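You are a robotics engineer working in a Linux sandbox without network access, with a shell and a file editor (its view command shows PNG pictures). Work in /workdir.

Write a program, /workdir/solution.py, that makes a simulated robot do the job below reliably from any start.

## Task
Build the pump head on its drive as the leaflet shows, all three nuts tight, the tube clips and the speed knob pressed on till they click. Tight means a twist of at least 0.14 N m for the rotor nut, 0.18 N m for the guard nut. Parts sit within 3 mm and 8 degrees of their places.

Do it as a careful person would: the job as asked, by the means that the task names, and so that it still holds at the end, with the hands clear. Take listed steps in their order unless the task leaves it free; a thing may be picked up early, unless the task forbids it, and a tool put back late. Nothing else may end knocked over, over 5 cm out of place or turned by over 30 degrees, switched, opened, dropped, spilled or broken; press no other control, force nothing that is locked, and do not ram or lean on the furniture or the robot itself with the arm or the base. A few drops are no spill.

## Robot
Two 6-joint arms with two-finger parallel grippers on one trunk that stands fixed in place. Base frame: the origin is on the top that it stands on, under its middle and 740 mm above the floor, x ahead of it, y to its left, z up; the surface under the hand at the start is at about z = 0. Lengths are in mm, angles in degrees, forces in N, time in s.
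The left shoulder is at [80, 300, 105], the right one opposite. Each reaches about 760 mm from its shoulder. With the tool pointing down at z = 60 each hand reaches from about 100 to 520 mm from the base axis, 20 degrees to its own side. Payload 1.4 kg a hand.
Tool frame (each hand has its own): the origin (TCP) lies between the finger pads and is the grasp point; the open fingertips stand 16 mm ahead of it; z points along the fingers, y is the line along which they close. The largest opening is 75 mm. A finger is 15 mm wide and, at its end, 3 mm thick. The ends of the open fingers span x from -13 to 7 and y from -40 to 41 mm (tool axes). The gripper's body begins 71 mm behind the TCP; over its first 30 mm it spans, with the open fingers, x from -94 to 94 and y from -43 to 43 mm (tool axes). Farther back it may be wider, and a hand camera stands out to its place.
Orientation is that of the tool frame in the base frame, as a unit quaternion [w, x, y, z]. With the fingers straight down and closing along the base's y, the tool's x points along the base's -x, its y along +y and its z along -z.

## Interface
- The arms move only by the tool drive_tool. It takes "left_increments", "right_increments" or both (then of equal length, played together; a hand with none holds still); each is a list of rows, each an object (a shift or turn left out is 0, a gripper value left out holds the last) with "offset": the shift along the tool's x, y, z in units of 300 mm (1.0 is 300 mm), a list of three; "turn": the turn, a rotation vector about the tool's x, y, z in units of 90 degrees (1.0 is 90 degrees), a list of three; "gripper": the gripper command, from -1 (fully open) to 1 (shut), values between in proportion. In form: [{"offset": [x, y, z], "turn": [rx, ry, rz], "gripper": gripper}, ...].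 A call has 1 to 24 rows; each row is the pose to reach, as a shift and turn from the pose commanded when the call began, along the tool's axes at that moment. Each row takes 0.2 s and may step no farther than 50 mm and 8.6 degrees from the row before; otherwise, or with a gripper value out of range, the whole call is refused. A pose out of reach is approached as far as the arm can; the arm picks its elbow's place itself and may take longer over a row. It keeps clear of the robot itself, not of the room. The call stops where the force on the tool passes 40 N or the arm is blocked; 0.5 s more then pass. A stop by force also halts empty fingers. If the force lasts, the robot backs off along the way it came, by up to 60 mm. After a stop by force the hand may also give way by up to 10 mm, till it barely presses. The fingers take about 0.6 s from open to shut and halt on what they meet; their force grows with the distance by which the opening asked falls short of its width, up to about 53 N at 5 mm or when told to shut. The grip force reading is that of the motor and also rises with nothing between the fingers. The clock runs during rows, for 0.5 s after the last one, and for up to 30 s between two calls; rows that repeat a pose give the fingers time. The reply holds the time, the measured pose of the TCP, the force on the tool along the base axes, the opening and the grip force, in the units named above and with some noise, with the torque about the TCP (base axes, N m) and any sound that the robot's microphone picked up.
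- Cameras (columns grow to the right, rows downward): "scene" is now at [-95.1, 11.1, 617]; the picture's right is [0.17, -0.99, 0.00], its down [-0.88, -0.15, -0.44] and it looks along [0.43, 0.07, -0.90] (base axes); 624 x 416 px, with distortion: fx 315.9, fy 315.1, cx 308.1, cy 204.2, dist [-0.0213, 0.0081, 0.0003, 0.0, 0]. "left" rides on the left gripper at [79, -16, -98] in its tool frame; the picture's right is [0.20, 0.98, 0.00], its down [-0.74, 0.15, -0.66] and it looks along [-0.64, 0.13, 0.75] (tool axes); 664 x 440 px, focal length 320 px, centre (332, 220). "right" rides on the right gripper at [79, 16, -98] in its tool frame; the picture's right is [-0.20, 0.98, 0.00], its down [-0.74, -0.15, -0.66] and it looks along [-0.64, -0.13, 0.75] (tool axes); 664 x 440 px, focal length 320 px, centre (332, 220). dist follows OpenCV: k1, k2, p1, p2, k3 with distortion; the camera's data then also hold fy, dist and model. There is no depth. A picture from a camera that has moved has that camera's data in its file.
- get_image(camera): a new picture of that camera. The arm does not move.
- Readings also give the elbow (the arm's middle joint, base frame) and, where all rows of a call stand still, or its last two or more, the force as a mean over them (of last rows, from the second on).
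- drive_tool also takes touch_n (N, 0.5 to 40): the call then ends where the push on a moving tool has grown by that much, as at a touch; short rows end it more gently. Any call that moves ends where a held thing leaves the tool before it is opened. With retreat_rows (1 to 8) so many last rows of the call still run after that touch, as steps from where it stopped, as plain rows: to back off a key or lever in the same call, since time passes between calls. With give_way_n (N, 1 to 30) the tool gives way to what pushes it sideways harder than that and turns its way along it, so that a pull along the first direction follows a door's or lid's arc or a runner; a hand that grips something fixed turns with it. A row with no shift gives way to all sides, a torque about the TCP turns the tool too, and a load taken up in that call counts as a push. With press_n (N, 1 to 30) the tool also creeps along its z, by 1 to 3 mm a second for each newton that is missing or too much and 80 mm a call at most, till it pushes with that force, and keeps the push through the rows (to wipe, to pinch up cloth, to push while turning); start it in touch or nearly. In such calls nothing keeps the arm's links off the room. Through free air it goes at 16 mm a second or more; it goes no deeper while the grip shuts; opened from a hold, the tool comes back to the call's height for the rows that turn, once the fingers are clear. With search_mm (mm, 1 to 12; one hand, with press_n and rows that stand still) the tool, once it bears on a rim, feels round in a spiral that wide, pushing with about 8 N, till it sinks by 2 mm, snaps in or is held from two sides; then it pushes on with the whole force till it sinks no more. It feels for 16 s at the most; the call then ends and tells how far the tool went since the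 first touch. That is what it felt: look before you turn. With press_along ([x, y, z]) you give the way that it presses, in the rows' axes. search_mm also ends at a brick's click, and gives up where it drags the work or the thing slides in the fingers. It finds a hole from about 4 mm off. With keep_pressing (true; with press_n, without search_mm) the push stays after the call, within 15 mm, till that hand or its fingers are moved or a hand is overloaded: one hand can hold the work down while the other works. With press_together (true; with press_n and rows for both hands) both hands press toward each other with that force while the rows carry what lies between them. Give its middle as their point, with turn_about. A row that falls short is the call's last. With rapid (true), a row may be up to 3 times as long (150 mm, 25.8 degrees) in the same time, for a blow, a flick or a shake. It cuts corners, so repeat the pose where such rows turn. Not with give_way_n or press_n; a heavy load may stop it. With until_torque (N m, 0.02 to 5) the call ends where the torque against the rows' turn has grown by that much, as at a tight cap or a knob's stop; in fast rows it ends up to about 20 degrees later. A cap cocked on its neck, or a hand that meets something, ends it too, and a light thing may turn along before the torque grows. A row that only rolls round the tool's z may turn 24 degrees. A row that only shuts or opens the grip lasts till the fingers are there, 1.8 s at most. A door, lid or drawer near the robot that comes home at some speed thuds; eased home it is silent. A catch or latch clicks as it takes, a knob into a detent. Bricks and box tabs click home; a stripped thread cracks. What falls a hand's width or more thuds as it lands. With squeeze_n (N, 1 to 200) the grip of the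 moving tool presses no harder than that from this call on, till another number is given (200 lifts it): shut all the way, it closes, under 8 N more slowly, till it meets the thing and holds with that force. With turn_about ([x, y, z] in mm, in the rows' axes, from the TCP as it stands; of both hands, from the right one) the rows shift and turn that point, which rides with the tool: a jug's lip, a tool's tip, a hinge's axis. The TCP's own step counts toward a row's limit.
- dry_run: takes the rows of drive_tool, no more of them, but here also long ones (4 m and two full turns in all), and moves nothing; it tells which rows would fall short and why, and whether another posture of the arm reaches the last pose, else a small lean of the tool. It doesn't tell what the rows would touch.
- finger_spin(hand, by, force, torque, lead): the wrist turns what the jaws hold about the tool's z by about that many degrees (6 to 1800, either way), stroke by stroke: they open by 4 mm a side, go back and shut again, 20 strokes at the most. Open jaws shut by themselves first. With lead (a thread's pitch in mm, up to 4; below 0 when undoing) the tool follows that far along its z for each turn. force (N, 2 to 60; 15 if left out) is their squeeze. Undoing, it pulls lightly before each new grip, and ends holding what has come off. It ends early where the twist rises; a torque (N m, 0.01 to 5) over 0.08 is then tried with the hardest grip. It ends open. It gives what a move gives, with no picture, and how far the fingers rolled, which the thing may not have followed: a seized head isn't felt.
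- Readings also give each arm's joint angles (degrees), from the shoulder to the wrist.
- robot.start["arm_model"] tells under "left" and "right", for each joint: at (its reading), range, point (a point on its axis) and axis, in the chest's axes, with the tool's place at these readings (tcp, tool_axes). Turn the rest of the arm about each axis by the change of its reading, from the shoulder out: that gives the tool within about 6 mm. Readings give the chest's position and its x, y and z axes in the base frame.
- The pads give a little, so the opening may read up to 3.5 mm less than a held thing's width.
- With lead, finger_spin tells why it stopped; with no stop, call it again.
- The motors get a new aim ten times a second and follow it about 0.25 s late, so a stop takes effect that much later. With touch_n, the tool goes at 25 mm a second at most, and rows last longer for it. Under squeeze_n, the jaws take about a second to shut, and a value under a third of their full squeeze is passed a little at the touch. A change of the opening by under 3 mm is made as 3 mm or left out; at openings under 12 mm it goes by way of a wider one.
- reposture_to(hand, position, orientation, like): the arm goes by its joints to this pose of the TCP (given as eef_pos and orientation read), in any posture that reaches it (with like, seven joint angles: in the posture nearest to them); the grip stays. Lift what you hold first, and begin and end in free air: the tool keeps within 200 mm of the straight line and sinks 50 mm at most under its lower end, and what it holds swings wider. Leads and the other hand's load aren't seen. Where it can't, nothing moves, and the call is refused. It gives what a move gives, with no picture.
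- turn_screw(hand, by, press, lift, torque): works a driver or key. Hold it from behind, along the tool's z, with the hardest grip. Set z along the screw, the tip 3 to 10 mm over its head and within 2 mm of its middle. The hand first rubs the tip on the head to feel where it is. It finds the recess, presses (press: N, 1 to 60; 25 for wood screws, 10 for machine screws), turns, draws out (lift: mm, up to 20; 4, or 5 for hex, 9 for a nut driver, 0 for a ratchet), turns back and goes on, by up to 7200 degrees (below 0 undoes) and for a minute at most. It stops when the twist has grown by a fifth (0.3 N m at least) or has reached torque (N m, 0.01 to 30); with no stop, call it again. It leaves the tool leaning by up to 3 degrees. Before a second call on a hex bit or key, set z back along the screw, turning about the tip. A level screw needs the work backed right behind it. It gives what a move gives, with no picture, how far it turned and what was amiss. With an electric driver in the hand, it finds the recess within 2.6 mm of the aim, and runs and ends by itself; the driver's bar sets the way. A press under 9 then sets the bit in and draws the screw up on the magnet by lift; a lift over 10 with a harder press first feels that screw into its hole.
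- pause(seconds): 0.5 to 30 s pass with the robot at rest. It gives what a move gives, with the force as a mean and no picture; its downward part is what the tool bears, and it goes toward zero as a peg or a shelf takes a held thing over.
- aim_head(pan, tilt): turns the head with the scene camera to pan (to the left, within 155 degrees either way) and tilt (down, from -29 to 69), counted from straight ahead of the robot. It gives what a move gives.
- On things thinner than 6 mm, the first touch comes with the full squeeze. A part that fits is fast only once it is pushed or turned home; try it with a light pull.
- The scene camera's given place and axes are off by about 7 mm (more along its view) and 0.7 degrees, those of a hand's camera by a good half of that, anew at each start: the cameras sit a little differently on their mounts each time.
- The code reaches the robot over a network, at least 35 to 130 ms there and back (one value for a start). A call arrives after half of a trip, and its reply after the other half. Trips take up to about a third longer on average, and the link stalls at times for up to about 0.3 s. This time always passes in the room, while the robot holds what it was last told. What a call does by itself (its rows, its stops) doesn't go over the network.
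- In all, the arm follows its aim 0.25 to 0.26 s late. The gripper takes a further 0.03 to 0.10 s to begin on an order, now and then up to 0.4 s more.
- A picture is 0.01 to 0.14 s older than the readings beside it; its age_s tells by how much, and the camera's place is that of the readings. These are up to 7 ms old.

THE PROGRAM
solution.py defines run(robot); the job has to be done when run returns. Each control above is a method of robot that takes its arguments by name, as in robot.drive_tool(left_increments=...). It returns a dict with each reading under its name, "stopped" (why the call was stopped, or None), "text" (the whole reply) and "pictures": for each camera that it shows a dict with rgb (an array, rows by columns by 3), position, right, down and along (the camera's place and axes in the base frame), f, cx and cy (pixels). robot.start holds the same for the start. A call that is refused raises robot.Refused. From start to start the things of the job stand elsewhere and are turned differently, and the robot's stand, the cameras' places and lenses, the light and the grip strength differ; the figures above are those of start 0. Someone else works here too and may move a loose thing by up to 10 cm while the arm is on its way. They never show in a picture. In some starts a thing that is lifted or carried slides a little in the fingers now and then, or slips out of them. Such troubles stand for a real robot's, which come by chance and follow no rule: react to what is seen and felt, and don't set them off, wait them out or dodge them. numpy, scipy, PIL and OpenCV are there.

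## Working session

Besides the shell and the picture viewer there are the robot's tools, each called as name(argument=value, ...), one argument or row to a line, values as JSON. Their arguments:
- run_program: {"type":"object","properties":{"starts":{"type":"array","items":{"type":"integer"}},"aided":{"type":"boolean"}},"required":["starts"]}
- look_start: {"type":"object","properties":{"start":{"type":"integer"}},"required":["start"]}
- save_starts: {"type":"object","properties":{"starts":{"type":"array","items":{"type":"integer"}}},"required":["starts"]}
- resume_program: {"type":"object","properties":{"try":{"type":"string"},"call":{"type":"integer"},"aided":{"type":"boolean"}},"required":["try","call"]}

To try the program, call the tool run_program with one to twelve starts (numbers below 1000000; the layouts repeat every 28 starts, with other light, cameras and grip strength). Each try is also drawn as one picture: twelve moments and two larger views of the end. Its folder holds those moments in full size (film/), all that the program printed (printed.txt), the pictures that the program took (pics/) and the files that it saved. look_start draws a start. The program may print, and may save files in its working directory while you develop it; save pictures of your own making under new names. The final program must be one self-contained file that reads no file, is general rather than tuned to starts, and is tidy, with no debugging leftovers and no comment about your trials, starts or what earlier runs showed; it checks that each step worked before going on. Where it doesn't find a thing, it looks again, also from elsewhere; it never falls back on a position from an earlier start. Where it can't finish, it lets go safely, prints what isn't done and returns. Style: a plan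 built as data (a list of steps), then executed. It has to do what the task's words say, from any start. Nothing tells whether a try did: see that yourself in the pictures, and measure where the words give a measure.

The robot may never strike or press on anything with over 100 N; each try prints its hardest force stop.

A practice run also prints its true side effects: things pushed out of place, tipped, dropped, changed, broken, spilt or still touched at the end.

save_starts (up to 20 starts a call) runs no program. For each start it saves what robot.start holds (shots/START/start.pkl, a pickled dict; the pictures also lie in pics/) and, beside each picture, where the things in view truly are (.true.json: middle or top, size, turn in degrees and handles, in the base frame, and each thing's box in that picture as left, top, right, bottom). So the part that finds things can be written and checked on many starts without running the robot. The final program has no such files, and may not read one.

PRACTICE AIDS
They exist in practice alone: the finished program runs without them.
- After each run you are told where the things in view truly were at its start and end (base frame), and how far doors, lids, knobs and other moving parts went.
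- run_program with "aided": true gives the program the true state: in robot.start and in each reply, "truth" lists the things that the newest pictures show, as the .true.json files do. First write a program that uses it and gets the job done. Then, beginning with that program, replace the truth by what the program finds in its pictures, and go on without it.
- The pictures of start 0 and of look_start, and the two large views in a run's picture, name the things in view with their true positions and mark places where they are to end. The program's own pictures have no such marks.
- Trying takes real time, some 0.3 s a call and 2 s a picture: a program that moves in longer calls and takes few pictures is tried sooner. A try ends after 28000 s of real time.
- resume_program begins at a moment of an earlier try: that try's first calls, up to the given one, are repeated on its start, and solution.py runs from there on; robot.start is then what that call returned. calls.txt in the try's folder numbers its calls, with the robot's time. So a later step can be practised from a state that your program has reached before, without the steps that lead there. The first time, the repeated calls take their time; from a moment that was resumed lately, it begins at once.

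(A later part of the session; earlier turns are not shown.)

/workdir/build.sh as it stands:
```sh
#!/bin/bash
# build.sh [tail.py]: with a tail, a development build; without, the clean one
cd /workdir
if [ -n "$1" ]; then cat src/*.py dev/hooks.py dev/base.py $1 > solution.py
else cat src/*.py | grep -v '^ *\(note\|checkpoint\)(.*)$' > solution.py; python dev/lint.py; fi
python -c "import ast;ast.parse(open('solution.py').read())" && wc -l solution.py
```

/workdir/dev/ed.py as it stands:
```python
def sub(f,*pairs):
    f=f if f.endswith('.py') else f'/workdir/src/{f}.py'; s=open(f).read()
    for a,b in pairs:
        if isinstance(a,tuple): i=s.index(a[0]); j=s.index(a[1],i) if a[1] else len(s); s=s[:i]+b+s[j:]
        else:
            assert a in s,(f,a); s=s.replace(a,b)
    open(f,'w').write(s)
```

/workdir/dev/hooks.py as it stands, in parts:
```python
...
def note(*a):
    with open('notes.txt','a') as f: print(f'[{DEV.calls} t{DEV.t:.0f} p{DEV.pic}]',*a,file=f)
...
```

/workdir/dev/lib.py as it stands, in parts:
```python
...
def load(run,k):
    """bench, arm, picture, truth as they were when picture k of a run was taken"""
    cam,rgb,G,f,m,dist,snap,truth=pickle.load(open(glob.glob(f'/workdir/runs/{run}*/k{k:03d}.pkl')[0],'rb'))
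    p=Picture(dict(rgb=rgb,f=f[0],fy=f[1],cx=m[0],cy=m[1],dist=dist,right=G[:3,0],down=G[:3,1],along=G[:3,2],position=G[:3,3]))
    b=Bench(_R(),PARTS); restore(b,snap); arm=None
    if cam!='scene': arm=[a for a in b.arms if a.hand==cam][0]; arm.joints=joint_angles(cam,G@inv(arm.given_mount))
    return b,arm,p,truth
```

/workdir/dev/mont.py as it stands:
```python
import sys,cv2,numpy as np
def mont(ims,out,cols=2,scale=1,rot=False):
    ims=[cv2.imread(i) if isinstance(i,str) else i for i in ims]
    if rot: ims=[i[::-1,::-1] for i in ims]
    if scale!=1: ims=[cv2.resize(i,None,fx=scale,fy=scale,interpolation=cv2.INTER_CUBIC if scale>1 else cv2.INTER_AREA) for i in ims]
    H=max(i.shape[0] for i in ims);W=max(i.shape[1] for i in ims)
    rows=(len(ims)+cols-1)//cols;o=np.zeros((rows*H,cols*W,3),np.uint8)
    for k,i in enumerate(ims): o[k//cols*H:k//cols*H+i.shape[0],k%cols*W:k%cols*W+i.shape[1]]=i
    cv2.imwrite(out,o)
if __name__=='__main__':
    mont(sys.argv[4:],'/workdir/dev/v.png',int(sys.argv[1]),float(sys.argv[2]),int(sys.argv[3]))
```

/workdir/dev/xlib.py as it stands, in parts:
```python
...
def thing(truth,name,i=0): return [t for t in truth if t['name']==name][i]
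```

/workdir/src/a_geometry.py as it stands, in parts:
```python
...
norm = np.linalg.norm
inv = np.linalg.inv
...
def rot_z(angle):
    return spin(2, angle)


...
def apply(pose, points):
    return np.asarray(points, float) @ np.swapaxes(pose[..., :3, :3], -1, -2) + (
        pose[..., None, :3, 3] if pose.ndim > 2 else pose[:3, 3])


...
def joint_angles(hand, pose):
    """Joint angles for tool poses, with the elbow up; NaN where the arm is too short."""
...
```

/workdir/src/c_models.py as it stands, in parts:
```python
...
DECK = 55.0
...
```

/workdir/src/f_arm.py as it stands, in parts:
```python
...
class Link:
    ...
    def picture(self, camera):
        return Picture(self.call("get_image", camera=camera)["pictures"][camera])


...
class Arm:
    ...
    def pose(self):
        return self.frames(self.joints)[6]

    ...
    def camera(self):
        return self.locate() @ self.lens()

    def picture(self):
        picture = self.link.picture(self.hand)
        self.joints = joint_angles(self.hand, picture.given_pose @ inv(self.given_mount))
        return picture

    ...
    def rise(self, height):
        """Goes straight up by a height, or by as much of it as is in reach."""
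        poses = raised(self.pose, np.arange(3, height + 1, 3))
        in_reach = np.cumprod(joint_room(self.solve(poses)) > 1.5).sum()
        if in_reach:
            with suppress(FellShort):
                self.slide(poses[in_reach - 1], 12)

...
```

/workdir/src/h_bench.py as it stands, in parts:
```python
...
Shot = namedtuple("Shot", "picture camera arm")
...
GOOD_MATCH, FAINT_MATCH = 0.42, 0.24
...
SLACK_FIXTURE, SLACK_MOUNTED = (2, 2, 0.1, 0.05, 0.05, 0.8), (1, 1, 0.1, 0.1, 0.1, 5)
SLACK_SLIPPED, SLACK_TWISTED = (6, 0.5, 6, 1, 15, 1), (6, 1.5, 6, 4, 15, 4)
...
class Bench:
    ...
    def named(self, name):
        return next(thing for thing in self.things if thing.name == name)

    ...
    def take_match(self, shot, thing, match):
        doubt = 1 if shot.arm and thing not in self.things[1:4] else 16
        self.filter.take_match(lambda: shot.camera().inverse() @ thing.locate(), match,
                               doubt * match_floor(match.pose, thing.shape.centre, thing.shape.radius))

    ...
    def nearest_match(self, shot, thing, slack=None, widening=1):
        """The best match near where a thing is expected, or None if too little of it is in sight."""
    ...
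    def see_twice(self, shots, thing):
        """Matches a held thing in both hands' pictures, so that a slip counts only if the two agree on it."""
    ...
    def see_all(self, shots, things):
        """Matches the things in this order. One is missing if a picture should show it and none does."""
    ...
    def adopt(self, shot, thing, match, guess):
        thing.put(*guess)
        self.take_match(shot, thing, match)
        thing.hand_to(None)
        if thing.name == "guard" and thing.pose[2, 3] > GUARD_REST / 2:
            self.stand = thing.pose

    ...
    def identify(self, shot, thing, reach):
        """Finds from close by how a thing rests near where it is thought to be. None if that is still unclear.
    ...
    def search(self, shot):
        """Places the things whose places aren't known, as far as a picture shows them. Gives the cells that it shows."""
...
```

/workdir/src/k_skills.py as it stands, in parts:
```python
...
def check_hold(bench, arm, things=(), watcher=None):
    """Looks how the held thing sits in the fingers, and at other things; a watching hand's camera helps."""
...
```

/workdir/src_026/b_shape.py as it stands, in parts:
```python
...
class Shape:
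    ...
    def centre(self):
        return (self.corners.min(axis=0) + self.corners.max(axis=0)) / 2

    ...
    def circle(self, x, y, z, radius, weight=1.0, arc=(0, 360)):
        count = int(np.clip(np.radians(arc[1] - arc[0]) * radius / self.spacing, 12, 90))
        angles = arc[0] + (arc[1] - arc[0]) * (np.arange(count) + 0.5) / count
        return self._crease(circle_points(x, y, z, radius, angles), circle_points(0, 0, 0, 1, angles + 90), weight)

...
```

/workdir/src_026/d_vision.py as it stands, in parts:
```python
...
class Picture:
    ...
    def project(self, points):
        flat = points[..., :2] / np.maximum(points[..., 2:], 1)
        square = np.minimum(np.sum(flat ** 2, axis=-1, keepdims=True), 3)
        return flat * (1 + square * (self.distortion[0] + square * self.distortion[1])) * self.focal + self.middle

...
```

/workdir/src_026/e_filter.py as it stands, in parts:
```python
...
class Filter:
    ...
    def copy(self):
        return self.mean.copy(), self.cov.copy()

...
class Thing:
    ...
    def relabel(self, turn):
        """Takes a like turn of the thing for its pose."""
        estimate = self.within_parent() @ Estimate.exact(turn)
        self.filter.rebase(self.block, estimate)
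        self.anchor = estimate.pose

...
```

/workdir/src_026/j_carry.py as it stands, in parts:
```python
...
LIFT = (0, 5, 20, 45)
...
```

View /tmp/a.png

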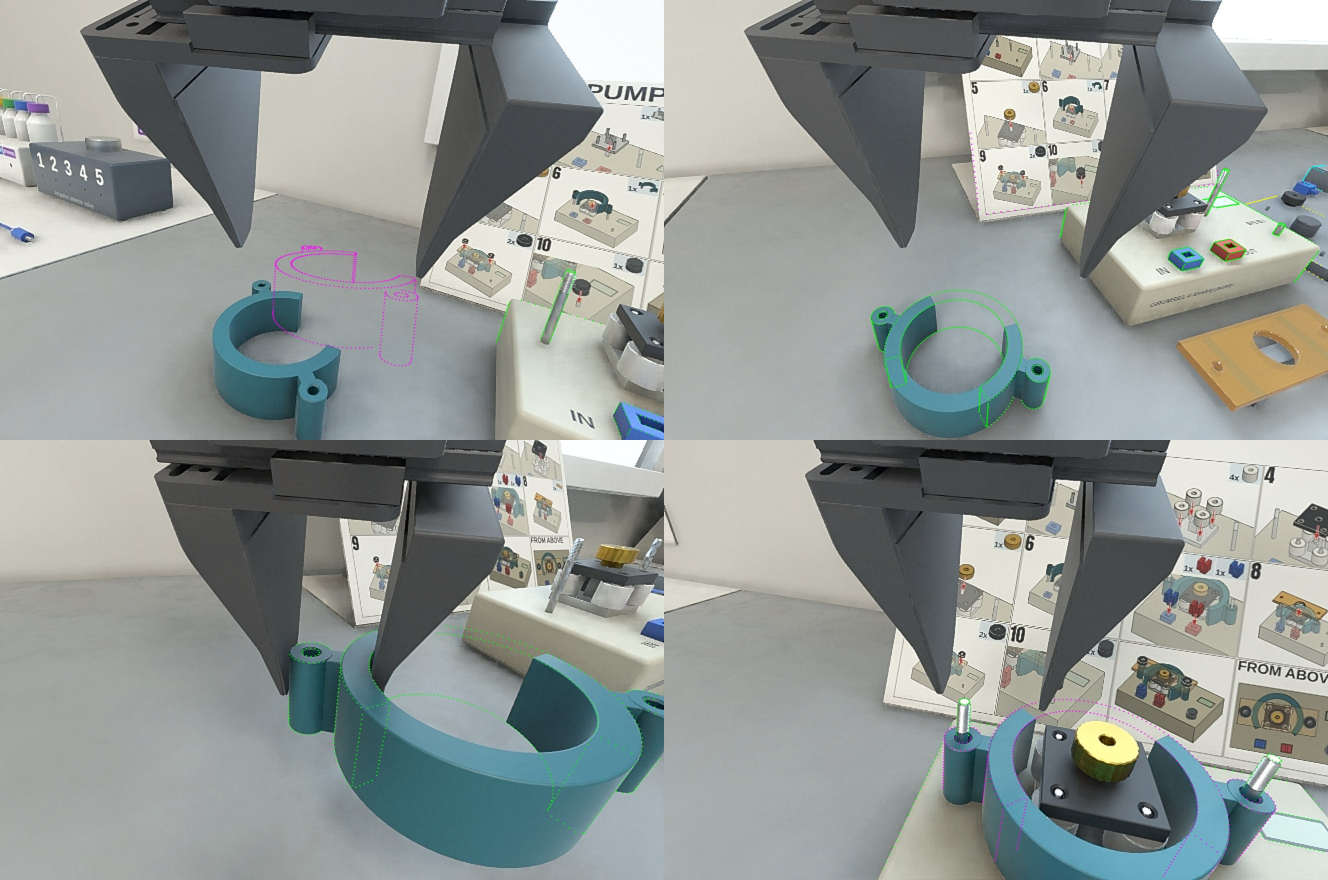

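```bash
cd /workdir/dev; cat > e49.py <<'EOF'
from ed import sub
sub('h_bench',
 ('''    def see(self, shot, thing, slacks=None):''',
  '''    def turn_round(self, shot, thing):
        """The track looks much the same after half a turn: takes it to lie so if that matches better, and tells so."""
        if thing.name != "track":
            return False
        qualities = []
        for _ in range(2):
            match = self.nearest_match(shot, thing, SLACK_FIXTURE)
            qualities.append(match.quality if match else 0)
            thing.relabel(rot_z(180))
        note("   either way", np.array(qualities))
        mistaken = qualities[1] > max(qualities[0] + 0.05, GOOD_MATCH)
        if mistaken:
            thing.relabel(rot_z(180))
        return mistaken

    def see(self, shot, thing, slacks=None):'''),
 ('''        self.take_match(shot, thing, best)
        return True
''','''        self.take_match(shot, thing, best)
        return not self.turn_round(shot, thing)
'''),
 ('''        self.adopt(shot, found, match, guess)
''','''        self.adopt(shot, found, match, guess)
        self.turn_round(shot, found)
'''))
sub('k_skills',
 ('''    arm.rise(LIFT[-1])
    check_hold(bench, arm)''','''    arm.rise(LIFT[-1] if thing.pose[2, 3] < DECK - 10 else LIFT[-1] + 25)
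    check_hold(bench, arm)'''))
EOF
python e49.py
cat > t_T.py <<'EOF'
import lib,re
from lib import *
Q=[]
lib.note=lambda *a: Q.append(a[1].round(2).tolist())
for run in sorted(glob.glob('/workdir/runs/027_*'))+sorted(glob.glob('/workdir/runs/026_*')):
    ks=sorted({int(m) for m in re.findall(r'p(\d+)\] +(?:see . track True|identify track True)',open(run+'/notes.txt').read())}); out=[]
    for k in ks:
        b,arm,p,truth=load(run.split('/')[-1],k); t=b.named('track')
        if not arm: continue
        shot=Shot(p,arm.camera,arm); Q.clear()
        r=b.see(shot,t) if t.parent or t.seen_close and f'p{k}]    see' in open(run+'/notes.txt').read() and f'p{k}]    identify track' not in open(run+'/notes.txt').read() else b.identify(shot,t,11)
        out.append(f'{Q[-1][0]:.2f}/{Q[-1][1]:.2f}' if Q else str(r))
    print(run[-3:],' '.join(out),flush=True)
EOF
OMP_NUM_THREADS=1 timeout 500 python t_T.py
```

```text
420 0.78/0.48 0.75/0.44 0.71/0.48 0.73/0.53 0.74/0.54 0.73/0.54 0.72/0.53 0.73/0.53 0.79/0.46
422 0.79/0.50 0.80/0.56 0.81/0.47 0.77/0.51 0.76/0.48 0.77/0.50 0.79/0.63
423 0.85/0.59 0.82/0.52 0.77/0.47 0.76/0.50 0.76/0.48 0.84/0.58
425 0.81/0.46 0.72/0.40 0.74/0.47 0.84/0.51 0.81/0.57 0.78/0.53 0.77/0.50 0.75/0.48 0.75/0.49 0.76/0.47 0.75/0.49 0.85/0.69
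426 0.85/0.51 0.73/0.45 0.71/0.50 0.57/0.87 0.55/0.82 0.48/0.78 0.47/0.72 0.46/0.72 0.54/0.84
427 0.75/0.51 0.73/0.42 0.69/0.43 0.71/0.45 0.70/0.45 0.82/0.46
428 0.78/0.56 0.76/0.55 0.74/0.49 0.74/0.49 0.75/0.47 0.74/0.47 0.79/0.60
433 0.81/0.52 0.78/0.52 0.75/0.45 0.75/0.45 0.74/0.45 0.79/0.57
437 0.76/0.53 0.70/0.48 0.74/0.43 0.78/0.50 0.75/0.49 0.79/0.61
440 0.82/0.55 0.78/0.55 0.77/0.50 0.78/0.57 0.78/0.55 0.79/0.56 0.81/0.61
441 0.78/0.52 0.79/0.43 0.76/0.45 0.74/0.43 0.75/0.44 0.74/0.43 0.75/0.44 0.75/0.43 0.80/0.43
447 0.79/0.48 0.73/0.42 0.63/0.39 0.64/0.43 0.62/0.42 0.63/0.42 0.63/0.43 0.63/0.42 0.78/0.41
371 0.80/0.53 0.74/0.44 0.74/0.48 0.74/0.51 0.74/0.51 0.73/0.50 0.86/0.50
381 0.75/0.51 0.71/0.51 0.72/0.46 0.71/0.48 0.71/0.49 0.76/0.61
385 0.72/0.48 0.69/0.39 0.70/0.45 0.70/0.41 0.68/0.42 0.73/0.41
392 0.79/0.50 0.77/0.45 0.69/0.47 0.70/0.51 0.70/0.50 0.77/0.48
394 0.82/0.52 0.82/0.59 0.82/0.55 0.78/0.58 0.79/0.54 0.84/0.63
397 0.76/0.48 0.71/0.46 0.71/0.41 0.80/0.53 0.70/0.53 0.71/0.48 0.75/0.53 0.76/0.53 0.76/0.53 0.77/0.53 0.79/0.60
399 0.81/0.52 0.77/0.44 0.73/0.46 0.74/0.46 0.75/0.47 0.75/0.46 0.76/0.47 0.84/0.48
403 0.83/0.51 0.81/0.44 0.69/0.44 0.71/0.46 0.72/0.45 0.72/0.46 0.72/0.47 0.73/0.46 0.85/0.45
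405 0.78/0.50 0.70/0.45 0.75/0.40 0.76/0.43 0.76/0.43 0.78/0.54
409 0.78/0.54 0.70/0.51 0.72/0.45 0.78/0.52 0.79/0.53 0.78/0.52 0.76/0.53 0.78/0.61
411 0.79/0.49 0.84/0.55 0.82/0.52 0.74/0.50 0.75/0.50 0.81/0.60
413 0.81/0.56 0.77/0.42 0.77/0.48 0.77/0.47 0.77/0.48 0.82/0.46
```

```bash
cd /workdir; for s in 441 423 447; do echo == $s; grep -B7 -A1 SETBACK runs/027_start$s/notes.txt | cut -c1-190; done
```

```text
== 441
[36 t74 p12]    see h board True 0.8 1.0 [ 0.4 -1.1 -0.9 -0.1 -0.1 -0.1]
[36 t74 p12]    see h rack True 0.71 1.0 [-0.5 -3.6  0.5  0.   0.   0. ]
[36 t74 p12]    search rotor:172,320 roller 1:275,-311 roller 2:328,-102 roller 3:353,-182 roller 4:463,-278 plate:269,450 rotor nut:238,-27 track:490,392 blue clip:604,-191 red clip:235,-21
[39 t92 p13]    identify rotor True [('rotor', 0.63, 0.6, 1.0, 0)] None [170.1 320.2  17. ] tilt 1.0
[39 t92 p13] cost 69.0
[39 t92 p13] leg left (5, (18.0, 18.0, 28), 0, 15) 0 7 0 [129. 111.   0.]
[47 t107 p14]    see l rotor False
[47 t107 p14] SETBACK the rotor has moved 
[53 t116 p15]    identify rotor False [('rotor', 0.11, 0.07, 1.0, 0)] None [170.1 320.2  17. ] tilt 1.0
--
[175 t311 p41]    see r drive True 0.74 0.55 [-0.1 -0.4 -0.6  0.   0.  -0.1]
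[175 t311 p41]    see l drive True 0.65 0.82 [-0.   0.1  0.2 -0.   0.   0.1]
[175 t311 p41]    see r rotor True 0.63 0.69 [-0.3  0.8 -0.3 -0.1  0.1  0.1]
[175 t311 p41]    see l rotor True 0.52 0.64 [ 1.6  0.4 -0.3 -0.  -0.   0.1]
[175 t311 p41]    twice roller 2 [0.45 0.32 0.45 0.64 0.44]
[175 t311 p41]    moved [ 0.5  0.  18.9  1.2  6.8  0. ]
[175 t311 p41] miss [ 0.99 -0.47 21.96  1.02  6.39 -0.1 ]
[179 t321 p41] SETBACK the hand met something 
[189 t339 p41] set down [-4.35 -1.79 -1.85  0.48 -0.78 -0.08] [-0.9, -0.5, 1.7]
== 423
[741 t1182 p151] creep 34 30.2 0.33
[742 t1183 p151] creep 36 32.3 0.37
[743 t1184 p151] creep 38 34.1 0.41
[744 t1185 p151] REPLY drive_tool {'stopped': 'stopped in row 3 (left hand): the torque grew by the amount asked; the commanded pose is now the measured one', 'stopped in row 3 (left hand)':
[745 t1186 p151] creep 2 0.3 0.16
[746 t1188 p151] creep 4 0.6 0.44
[747 t1189 p151] REPLY drive_tool {'left hand out of reach, approached as far as the arm can': "row 1 (row 1: the arm can't take that pose from this posture; short by 0.0 mm and 4.0 degrees)
[747 t1189 p151] SETBACK the arm fell short of a pose 
[748 t1191 p151] sweep left 20 70.0 -100.0 40.0
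== 447
[158 t267 p40]    see r drive True 0.73 0.43 [-0.1 -0.5 -0.6  0.  -0.1  0.1]
[158 t267 p40]    see r leaflet True 0.97 0.24 [-7.3  0.7 -0.4 -0.   0.1  0.2]
[158 t267 p40]    identify roller 3 True [('roller 3', 0.65, 0.58, 1.0, 0)] True [479.1  18.8   8.6] tilt 1.0
[158 t267 p40]    identify rotor nut False [('rotor nut', 0.42, 0.36, 0.55, 1)] None [431.5 100.1  64. ] tilt 0.0
[158 t267 p40] cost 29.0
[158 t267 p40] leg left (22, (0, 0, 10), 20, 1.5) 0 7 0 [394.71  80.77  62.96]
[169 t282 p41] closed in [-0.81 -0.25  0.02  0.17 -0.21  0.04] [-0.4, 0.8, 0.5]
[172 t287 p41] SETBACK the fingers have not closed on the roller 3 
[178 t296 p42]    see r drive True 0.77 0.51 [-0.3 -0.5 -0.4  0.  -0.   0.1]
```

```bash
cd /workdir; awk '/CHECKPOINT 12/,/SETBACK the hand/' runs/027_start441/notes.txt | cut -c1-170 | tail -32; python - <<'EOF'
import cv2,numpy as np
ims=[cv2.imread(f'runs/027_start441/o{k:03d}.jpg')[120:720,264:1064] for k in (38,39,40,41)]
ims=[cv2.resize(i,(660,495),interpolation=cv2.INTER_AREA) for i in ims]
cv2.imwrite('/tmp/a.png',np.vstack([np.hstack(ims[:2]),np.hstack(ims[2:])]))
EOF
```

```text
[141 t260 p32] CHECKPOINT 12 141 cpu 77
[144 t264 p33]    see r board True 0.69 0.5 [-1.5  0.4 -0.1  0.1  0.1 -0. ]
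[144 t264 p33]    see r rack True 0.59 0.39 [ 1.8 -0.  -0.1  0.  -0.  -0. ]
[144 t264 p33]    identify roller 2 True [('roller 2', 0.72, 0.66, 1.0, 0)] True [ 274.5 -311.5    8.6] tilt 1.0
[144 t264 p33]    identify red clip None [('red clip', 0.67, 0.54, 0.99, 0)] True [ 235.1 -213.2    7.7] tilt 0.0
[144 t264 p33]    identify guard nut 1 True [('guard nut 1', 0.74, 0.65, 1.0, 1), ('knob', 0.71, 0.63, 1.0, 1)] True [ 399.1 -285.1    8. ] tilt 1.0
[144 t264 p33] cost 35.0
[144 t264 p33] leg right (22, (0, 0, 10), 35, 1.5) 0 7 0 [352.97 131.69  63.1 ]
[150 t273 p34]    see r roller 2 True 0.67 1.0 [ 1.3 -1.2  1.3 -0.6 -0.9  0. ]
[152 t276 p34] closed in [-0.02  0.37 -0.7  -0.    0.29  0.4 ] [-0.1, 0.2, 0.4]
[155 t279 p35]    see r roller 2 True 0.66 0.69 [-5.6  0.5  2.1  0.1  0.5  0. ]
[163 t293 p37]    see r drive True 0.75 0.56 [ 0.3 -0.7 -0.3 -0.  -0.  -0.2]
[163 t293 p37]    see l drive True 0.63 0.83 [ 2.2  0.1 -0.1 -0.  -0.   0.3]
[163 t293 p37]    see r rotor True 0.61 0.68 [-0.3  0.7 -0.1 -0.   0.   0.1]
[163 t293 p37]    see l rotor True 0.47 0.63 [ 1.7  0.5 -0.4 -0.  -0.   0.1]
[163 t293 p37]    twice roller 2 [0.44 0.34 0.49 0.32 0.48]
[163 t293 p37]    moved [-1.2 -0.1 -0.2 -0.3  1.7 -0. ]
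[169 t302 p39]    see r drive True 0.73 0.57 [-0.1 -0.3 -0.1  0.1  0.  -0.1]
[169 t302 p39]    see l drive True 0.64 0.82 [ 0.1  0.1  0.1 -0.   0.   0.1]
[169 t302 p39]    see r rotor True 0.65 0.72 [-0.2  0.4  0.  -0.   0.1  0. ]
[169 t302 p39]    see l rotor True 0.52 0.62 [ 2.   0.5 -0.3  0.  -0.   0.1]
[169 t302 p39]    twice roller 2 [0.38 0.34 0.42 0.39 0.43]
[169 t302 p39]    moved [ 1.  -0.3  0.   0.1 -2.1 -0. ]
[169 t302 p39] miss [ 1.29 -0.5  -3.27  0.31 -1.99 -0.22]
[175 t311 p41]    see r drive True 0.74 0.55 [-0.1 -0.4 -0.6  0.   0.  -0.1]
[175 t311 p41]    see l drive True 0.65 0.82 [-0.   0.1  0.2 -0.   0.   0.1]
[175 t311 p41]    see r rotor True 0.63 0.69 [-0.3  0.8 -0.3 -0.1  0.1  0.1]
[175 t311 p41]    see l rotor True 0.52 0.64 [ 1.6  0.4 -0.3 -0.  -0.   0.1]
[175 t311 p41]    twice roller 2 [0.45 0.32 0.45 0.64 0.44]
[175 t311 p41]    moved [ 0.5  0.  18.9  1.2  6.8  0. ]
[175 t311 p41] miss [ 0.99 -0.47 21.96  1.02  6.39 -0.1 ]
[179 t321 p41] SETBACK the hand met something 
```

View /tmp/a.png

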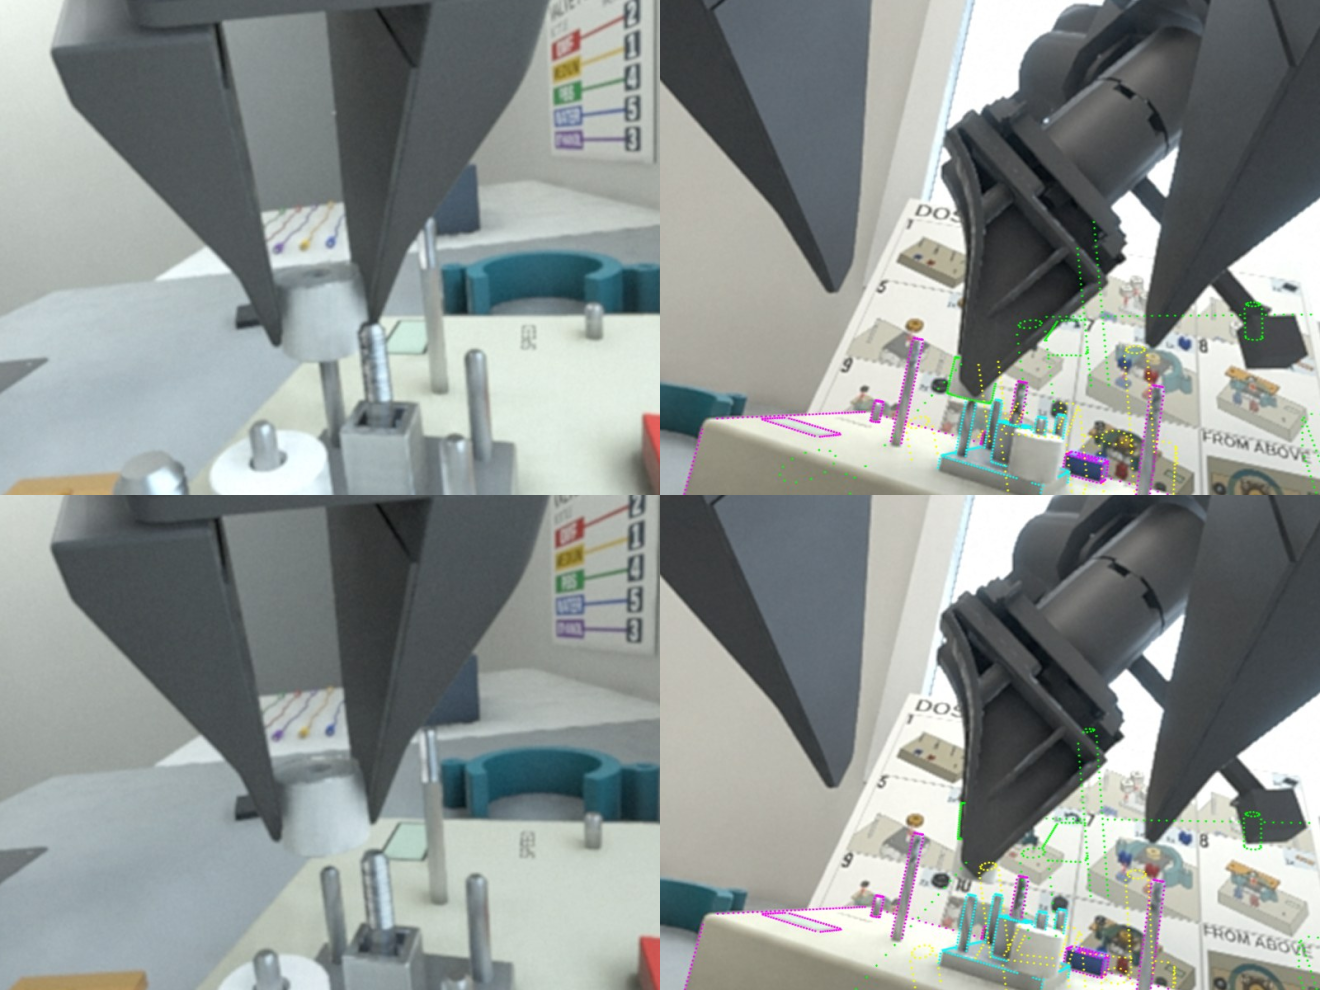

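```bash
cd /workdir; python - <<'EOF'
import glob,re,numpy as np
rows=[];own=[]
for f in sorted(glob.glob('runs/02[3-7]_*/notes.txt')):
    L=open(f).read().split('\n')
    for i,l in enumerate(L):
        if '   moved [' in l:
            v=np.array(l.split('moved [')[1].rstrip(']').split(),float); d=np.linalg.norm(v[:3])
            nxt=next((x for x in L[i+1:] if 'SETBACK' in x or 'CHECKPOINT' in x or 'misfit' in x),'')
            rows.append(d)
            if d>5: print(f[5:17],l.split(']')[0].split()[-1],L[i-1].split('twice')[-1],v[:3],'->',nxt.split('] ',1)[-1][:45])
        if 'closed in' in l and i+1<len(L):
            m=re.search(r'see . ([a-z 0-9]+) True (\S+) (\S+) \[(.*)\]',L[i+1])
            if m and 'drive' not in m.group(1):
                v=np.array(m.group(4).split(),float); d=np.linalg.norm(v[:3])
                if d>7: own.append((f[5:17],L[i+1].split(']')[0].split()[-1],m.group(1),m.group(2),v[:3].tolist()))
print(len(rows),np.percentile(rows,[50,90,99])); print(*own,sep='\n')
EOF
```

```text
026_start411 p45  roller 3 [0.52 0.47 0.56 0.48 0.43] [-5.3  0.4  0.7] -> misfit roller 3 [ 0.11 -0.47  0.09]
026_start411 p47  roller 3 [0.39 0.48 0.5  0.49 0.54] [ 6.1 -0.4 -0.9] -> misfit roller 3 [ 0.11 -0.47  0.09]
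026_start411 p49  roller 3 [0.5  0.48 0.51 0.47 0.52] [-5.1  0.4  0.9] -> misfit roller 3 [ 0.11 -0.47  0.09]
026_start411 p129  red clip [0.21 0.49 0.47 0.55 0.43] [-0.   4.9 -2.6] -> misfit red clip [0.18 2.22 1.2 ]
027_start441 p41  roller 2 [0.45 0.32 0.45 0.64 0.44] [ 0.5  0.  18.9] -> SETBACK the hand met something 
027_start441 p48  roller 2 [0.37 0.36 0.42 0.72 0.43] [-0.2 -0.3 18.7] -> misfit roller 2 [0.16 0.01 0.08]
027_start441 p50  roller 2 [0.16 0.17 0.17 0.42 0.32] [  3.2  -0.  -15.3] -> misfit roller 2 [0.16 0.01 0.08]
1249 [0.1        0.72801099 2.86099867]
('023_start375', 'p42', 'roller 3', '0.69', [-8.2, -0.7, 0.8])
('023_start383', 'p50', 'roller 3', '0.71', [-6.8, 0.9, 2.6])
('023_start384', 'p194', 'blue clip', '0.75', [0.4, 0.3, -10.0])
('026_start397', 'p34', 'roller 2', '0.6', [4.2, 0.1, 21.4])
```

```bash
cd /workdir/dev; cat > e50.py <<'EOF'
from ed import sub
sub('h_bench',
 ('''        found = shot.picture.match(shape, [(expected.pose, cov)], blockers, 2 * widening)
        return found[0][0] if found else None
''','''        reach = GREATEST_SLIP if thing.small and thing.parent in self.arms else np.inf
        return next((match for match, *_ in shot.picture.match(shape, [(expected.pose, cov)], blockers, 2 * widening)
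                     if norm(apply(match.pose, shape.centre) - apply(expected.pose, shape.centre)) < reach), None)
'''),
 ('''SLACK_SLIPPED, SLACK_TWISTED = (6, 0.5, 6, 1, 15, 1), (6, 1.5, 6, 4, 15, 4)
''','''SLACK_SLIPPED, SLACK_TWISTED = (6, 0.5, 6, 1, 15, 1), (6, 1.5, 6, 4, 15, 4)
GREATEST_SLIP = 13.0
'''))
EOF
python e50.py
cat > t_S.py <<'EOF'
import lib
from lib import *
lib.note=print
def twice(run,k):
    b,arm,p,_=load(run,k-1); _,w,q,_=load(run,k); w=[a for a in b.arms if a.hand==w.hand][0]; w.joints=joint_angles(w.hand,q.given_pose@inv(w.given_mount))
    t=arm.held; shots=[Shot(p,arm.camera,arm),Shot(q,w.camera,w)]; b.see_all(shots,[b.drive,b.named('rotor')]); a=t.centre; r=b.see_twice(shots,t); print(run,k,r,(t.centre-a).round(1))
twice('027_start441',41); twice('027_start441',48); twice('026_start411',129)
for run,k in (('026_start397',34),('023_start384',194),('023_start375',42)):
    b,arm,p,_=load(run,k); t=arm.held; a=t.centre; print(run,b.see(Shot(p,arm.camera,arm),t),(t.centre-a).round(1))
EOF
OMP_NUM_THREADS=1 python t_S.py
```

```text
   twice roller 2 [0.45 0.32 0.45 0.32 0.44]
027_start441 41 True [ 0.1 -0.6  0.2]
   twice roller 2 [0.37 0.36 0.42 0.37 0.43]
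027_start441 48 True [-0.   0.8 -0.4]
   twice red clip [0.21 0.48 0.46 0.55 0.42]
026_start411 129 True [ 5.   0.  -2.6]
026_start397 True [-0.1  0.2  0.3]
023_start384 True [-8.  -1.7 -1.5]
023_start375 True [-1.2  2.1 -0.3]
```

```bash
cd /workdir; ls runs/021_start336 runs/021_start336/film | head -40; ls runs/027_start426 | grep -v '^[ko][0-9]' | head -30; ls runs | cut -c1-3 | uniq -c
```

```text
runs/021_start336:
calls.txt
film
film.png
pics
printed.txt
solution.py

runs/021_start336/film:
00_0s.png
01_50s.png
02_90s.png
03_146s.png
04_228s.png
05_353s.png
06_576s.png
07_712s.png
08_901s.png
09_1110s.png
10_1367s.png
11_1683s.png
calls.txt
cp_0.pkl
cp_1.pkl
cp_10.pkl
cp_11.pkl
cp_12.pkl
cp_13.pkl
cp_2.pkl
cp_3.pkl
cp_4.pkl
cp_5.pkl
cp_6.pkl
cp_7.pkl
cp_8.pkl
cp_9.pkl
cp_end.pkl
film
film.png
log.pkl
notes.txt
pics
printed.txt
solution.py
     12 021
     12 023
      1 024
      1 025
     12 026
     12 027
```

```bash
cd /workdir; python - <<'EOF'
import glob,pickle,numpy as np,cv2
for f in sorted(glob.glob('runs/02[367]_*/log.pkl')):
    run=f[:-8]; last={}
    ks=sorted(glob.glob(run+'/k*.pkl'))
    import sys; sys.path.insert(0,'dev')
    for k in ks[-60::3]+ks[len(ks)//4:-60:9]:
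        T=pickle.load(open(k,'rb'))[7]
        for t in T:
            if t['centre'][2]>60 and t['name'] not in('pump drive',) and 'tube ' not in t['name'][:0] and 'collection' not in t['name'] and 'manifold' not in t['name']:
                last.setdefault(t['name'],[]).append((t['tilt'],t['yaw'],t['centre'][2]))
            if t['name']=='pump drive': yaw=t['yaw']
    exp={'pump rotor':72,'roller':72,'rotor plate':86,'tube track':74,'rotor guard':96,'rotor nut':99,'guard nut':108,'blue tube clip':72,'red tube clip':72,'speed knob':65}
    odd=[]
    for n,v in last.items():
        v=[x for x in v if n in exp and abs(x[2]-exp[n])<1.6]
        if v:
            tl=sorted({int(round(x[0]/10)*10) for x in v})
            if max(tl)>5: odd.append((n,tl))
            if n=='tube track' and abs((np.median([x[1] for x in v])-yaw+180)%360-180)>5: odd.append('TRACK TURNED')
    if odd: print(run,odd)
ims=[cv2.imread(sorted(glob.glob(r+'/film/*'))[-1]) for r in sorted(glob.glob('runs/021_*'))]
h,w=ims[0].shape[:2]; print(h,w)
ims=[cv2.resize(i[int(.2*h):int(.65*h),int(.3*w):int(.66*w)],(330,275),interpolation=cv2.INTER_CUBIC) for i in ims]
cv2.imwrite('/tmp/a.png',np.vstack([np.hstack(ims[i:i+4]) for i in (0,4,8)]))
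EOF
```

```text
runs/023_start374 [('roller', [0, 180])]
runs/023_start381 [('roller', [0, 180])]
runs/023_start384 [('roller', [0, 180])]
runs/026_start381 [('roller', [0, 180])]
runs/026_start409 [('roller', [0, 180])]
runs/027_start426 ['TRACK TURNED']
runs/027_start437 [('roller', [0, 180])]
runs/027_start440 [('roller', [0, 180])]
400 640
```

View /tmp/a.png

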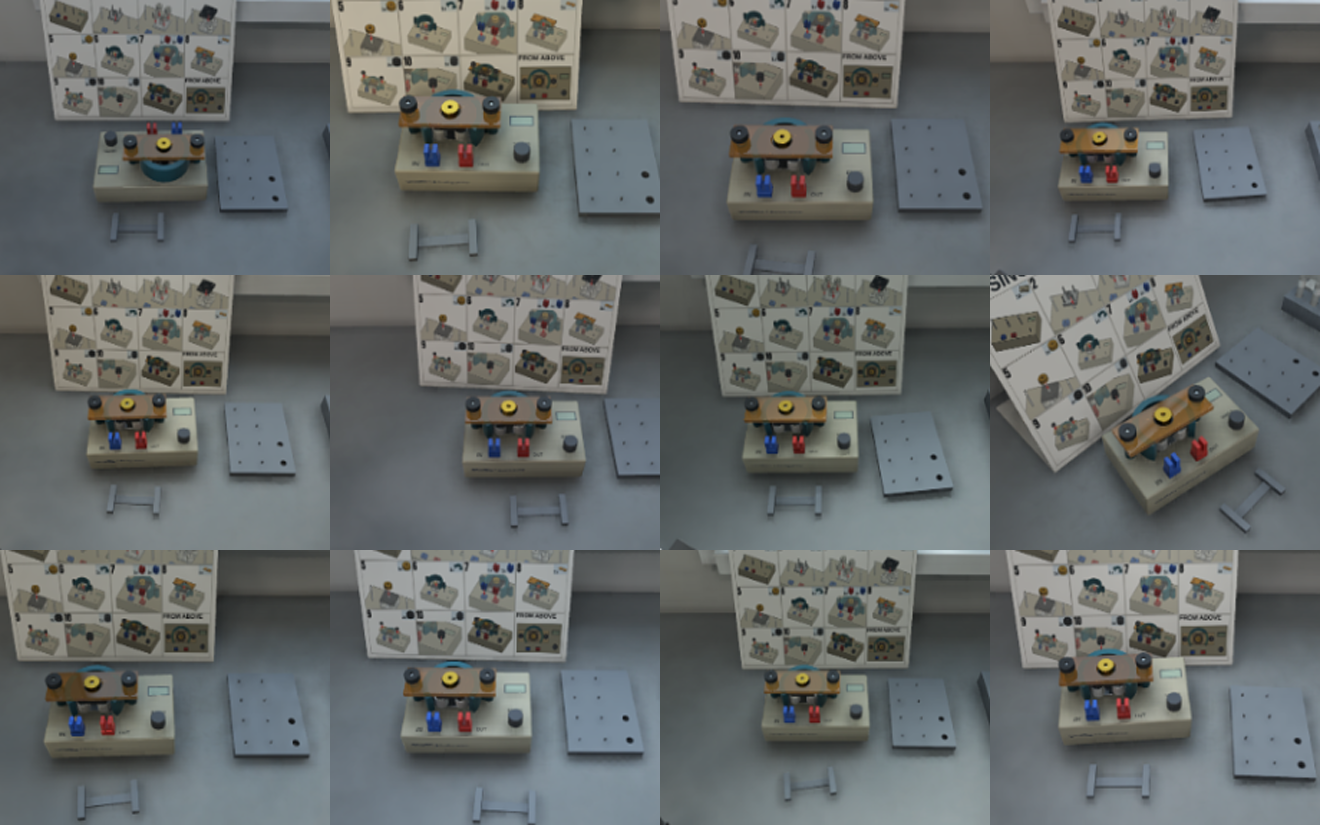

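```bash
cd /workdir/dev; cat > t_R.py <<'EOF'
import lib,re
from lib import *
lib.note=lambda *a:None
ims=[]
for run in ('027_start437','027_start440','026_start381'):
    ks=[int(m) for m in re.findall(r'p(\d+)\] misfit roller 4',open(f'/workdir/runs/{run}/notes.txt').read())]+[int(m) for m in re.findall(r'p(\d+)\] +see . plate True',open(f'/workdir/runs/{run}/notes.txt').read())][2:3]
    b,arm,p,T=load(run,ks[0]); print(run,[(t['centre'][:2],round(t['tilt'])) for t in T if t['name']=='roller'])
    R=b.named('rotor'); uv=p.project(apply(inv(arm.camera().pose)@R.pose,R.shape.corners)); lo=np.maximum(uv.min(0)-15,0).astype(int); hi=(uv.max(0)+15).astype(int)
    im=cv2.resize(p.rgb[lo[1]:hi[1],lo[0]:hi[0],::-1].astype('u1'),(440,400),interpolation=cv2.INTER_CUBIC)[::-1,::-1].copy()
    for t in T:
        if t['name']=='roller' and t['tilt']>90:
            r=min((x for x in b.things if 'roller' in x.name),key=lambda x:norm(x.centre[:2]-b.drive.centre[:2]-np.array(t['centre'][:2])+[x for x in T if x['name']=='pump drive'][0]['centre'][:2]))
            q=(p.project(apply(inv(arm.camera().pose),r.centre))-lo)/(hi-lo)*(440,400); cv2.circle(im,(int(440-q[0]),int(400-q[1])),5,(0,0,255),-1)
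    ims.append(im)
cv2.imwrite('/tmp/a.png',np.hstack(ims))
EOF
python t_R.py
```

```text
027_start437 [([381.0, 152.0], 0), ([422.0, 124.0], 0), ([387.0, 118.0], 0), ([416.0, 159.0], 180)]
027_start440 [([394.0, 0.0], 180), ([358.0, -36.0], 0), ([394.0, -36.0], 0), ([358.0, -1.0], 0)]
026_start381 [([381.0, 153.0], 0), ([416.0, 158.0], 0), ([386.0, 118.0], 0), ([421.0, 123.0], 180)]
```

View /tmp/a.png

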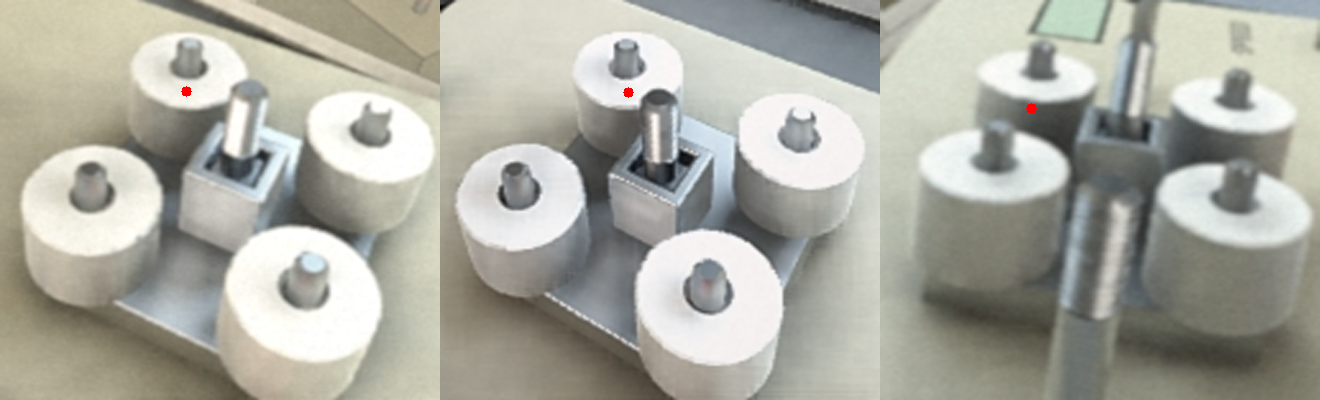

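```bash
cd /workdir; ./build.sh; cat dev/lint.py | head -30; awk 'length>130' solution.py | wc -l; grep -n "note(\|checkpoint\|traceback\|open(\|truth" solution.py | head; cp solution.py clean_028.py; rm -rf src_028; cp -r src src_028
```

```text
undefined []
unused defs []
unused globals []
unused attrs set()
long [] words []
2809 solution.py
import ast,builtins,collections,re
src=open('/workdir/solution.py').read(); T=ast.parse(src)
loads=collections.Counter(n.id for n in ast.walk(T) if isinstance(n,ast.Name) and isinstance(n.ctx,ast.Load))
attrs=collections.Counter(n.attr for n in ast.walk(T) if isinstance(n,ast.Attribute) and isinstance(n.ctx,ast.Load))
stores={n.id for n in ast.walk(T) if isinstance(n,ast.Name) and isinstance(n.ctx,ast.Store)}|{a.arg for a in ast.walk(T) if isinstance(a,ast.arg)}
defs={n.name for n in ast.walk(T) if isinstance(n,(ast.FunctionDef,ast.ClassDef))}
imps={(a.asname or a.name) for n in ast.walk(T) if isinstance(n,(ast.Import,ast.ImportFrom)) for a in n.names}
exc={n.name for n in ast.walk(T) if isinstance(n,ast.ExceptHandler)}
print('undefined',[k for k in loads if k not in stores|defs|imps|exc and not hasattr(builtins,k)])
print('unused defs',[k for k in defs|imps if not loads[k] and not attrs[k] and not k.startswith('__') and k!='run'])
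top={n.id for s in T.body if isinstance(s,ast.Assign) for n in ast.walk(s) if isinstance(n,ast.Name) and isinstance(n.ctx,ast.Store)}
print('unused globals',[k for k in top if not loads[k]])
print('unused attrs',{n.attr for n in ast.walk(T) if isinstance(n,ast.Attribute) and isinstance(n.ctx,ast.Store) and not attrs[n.attr]})
for f in ast.walk(T):
    if isinstance(f,ast.FunctionDef):
        L={n.id for n in ast.walk(f) if isinstance(n,ast.Name) and isinstance(n.ctx,ast.Load)}
        S={n.id for n in ast.walk(f) if isinstance(n,ast.Name) and isinstance(n.ctx,ast.Store)}|{a.arg for a in f.args.args}
        if S-L-{'_','self','cls'}: print('unused in',f.name,S-L-{'_','self','cls'})
print('long',[i+1 for i,l in enumerate(src.split('\n')) if len(l)>140],'words',re.findall(r'\b(?:note|checkpoint|DEV|traceback|open)\(',src))
10
4:learns from these fits how far the arms' readings lie from the truth. Lengths are in mm, angles in degrees.
```

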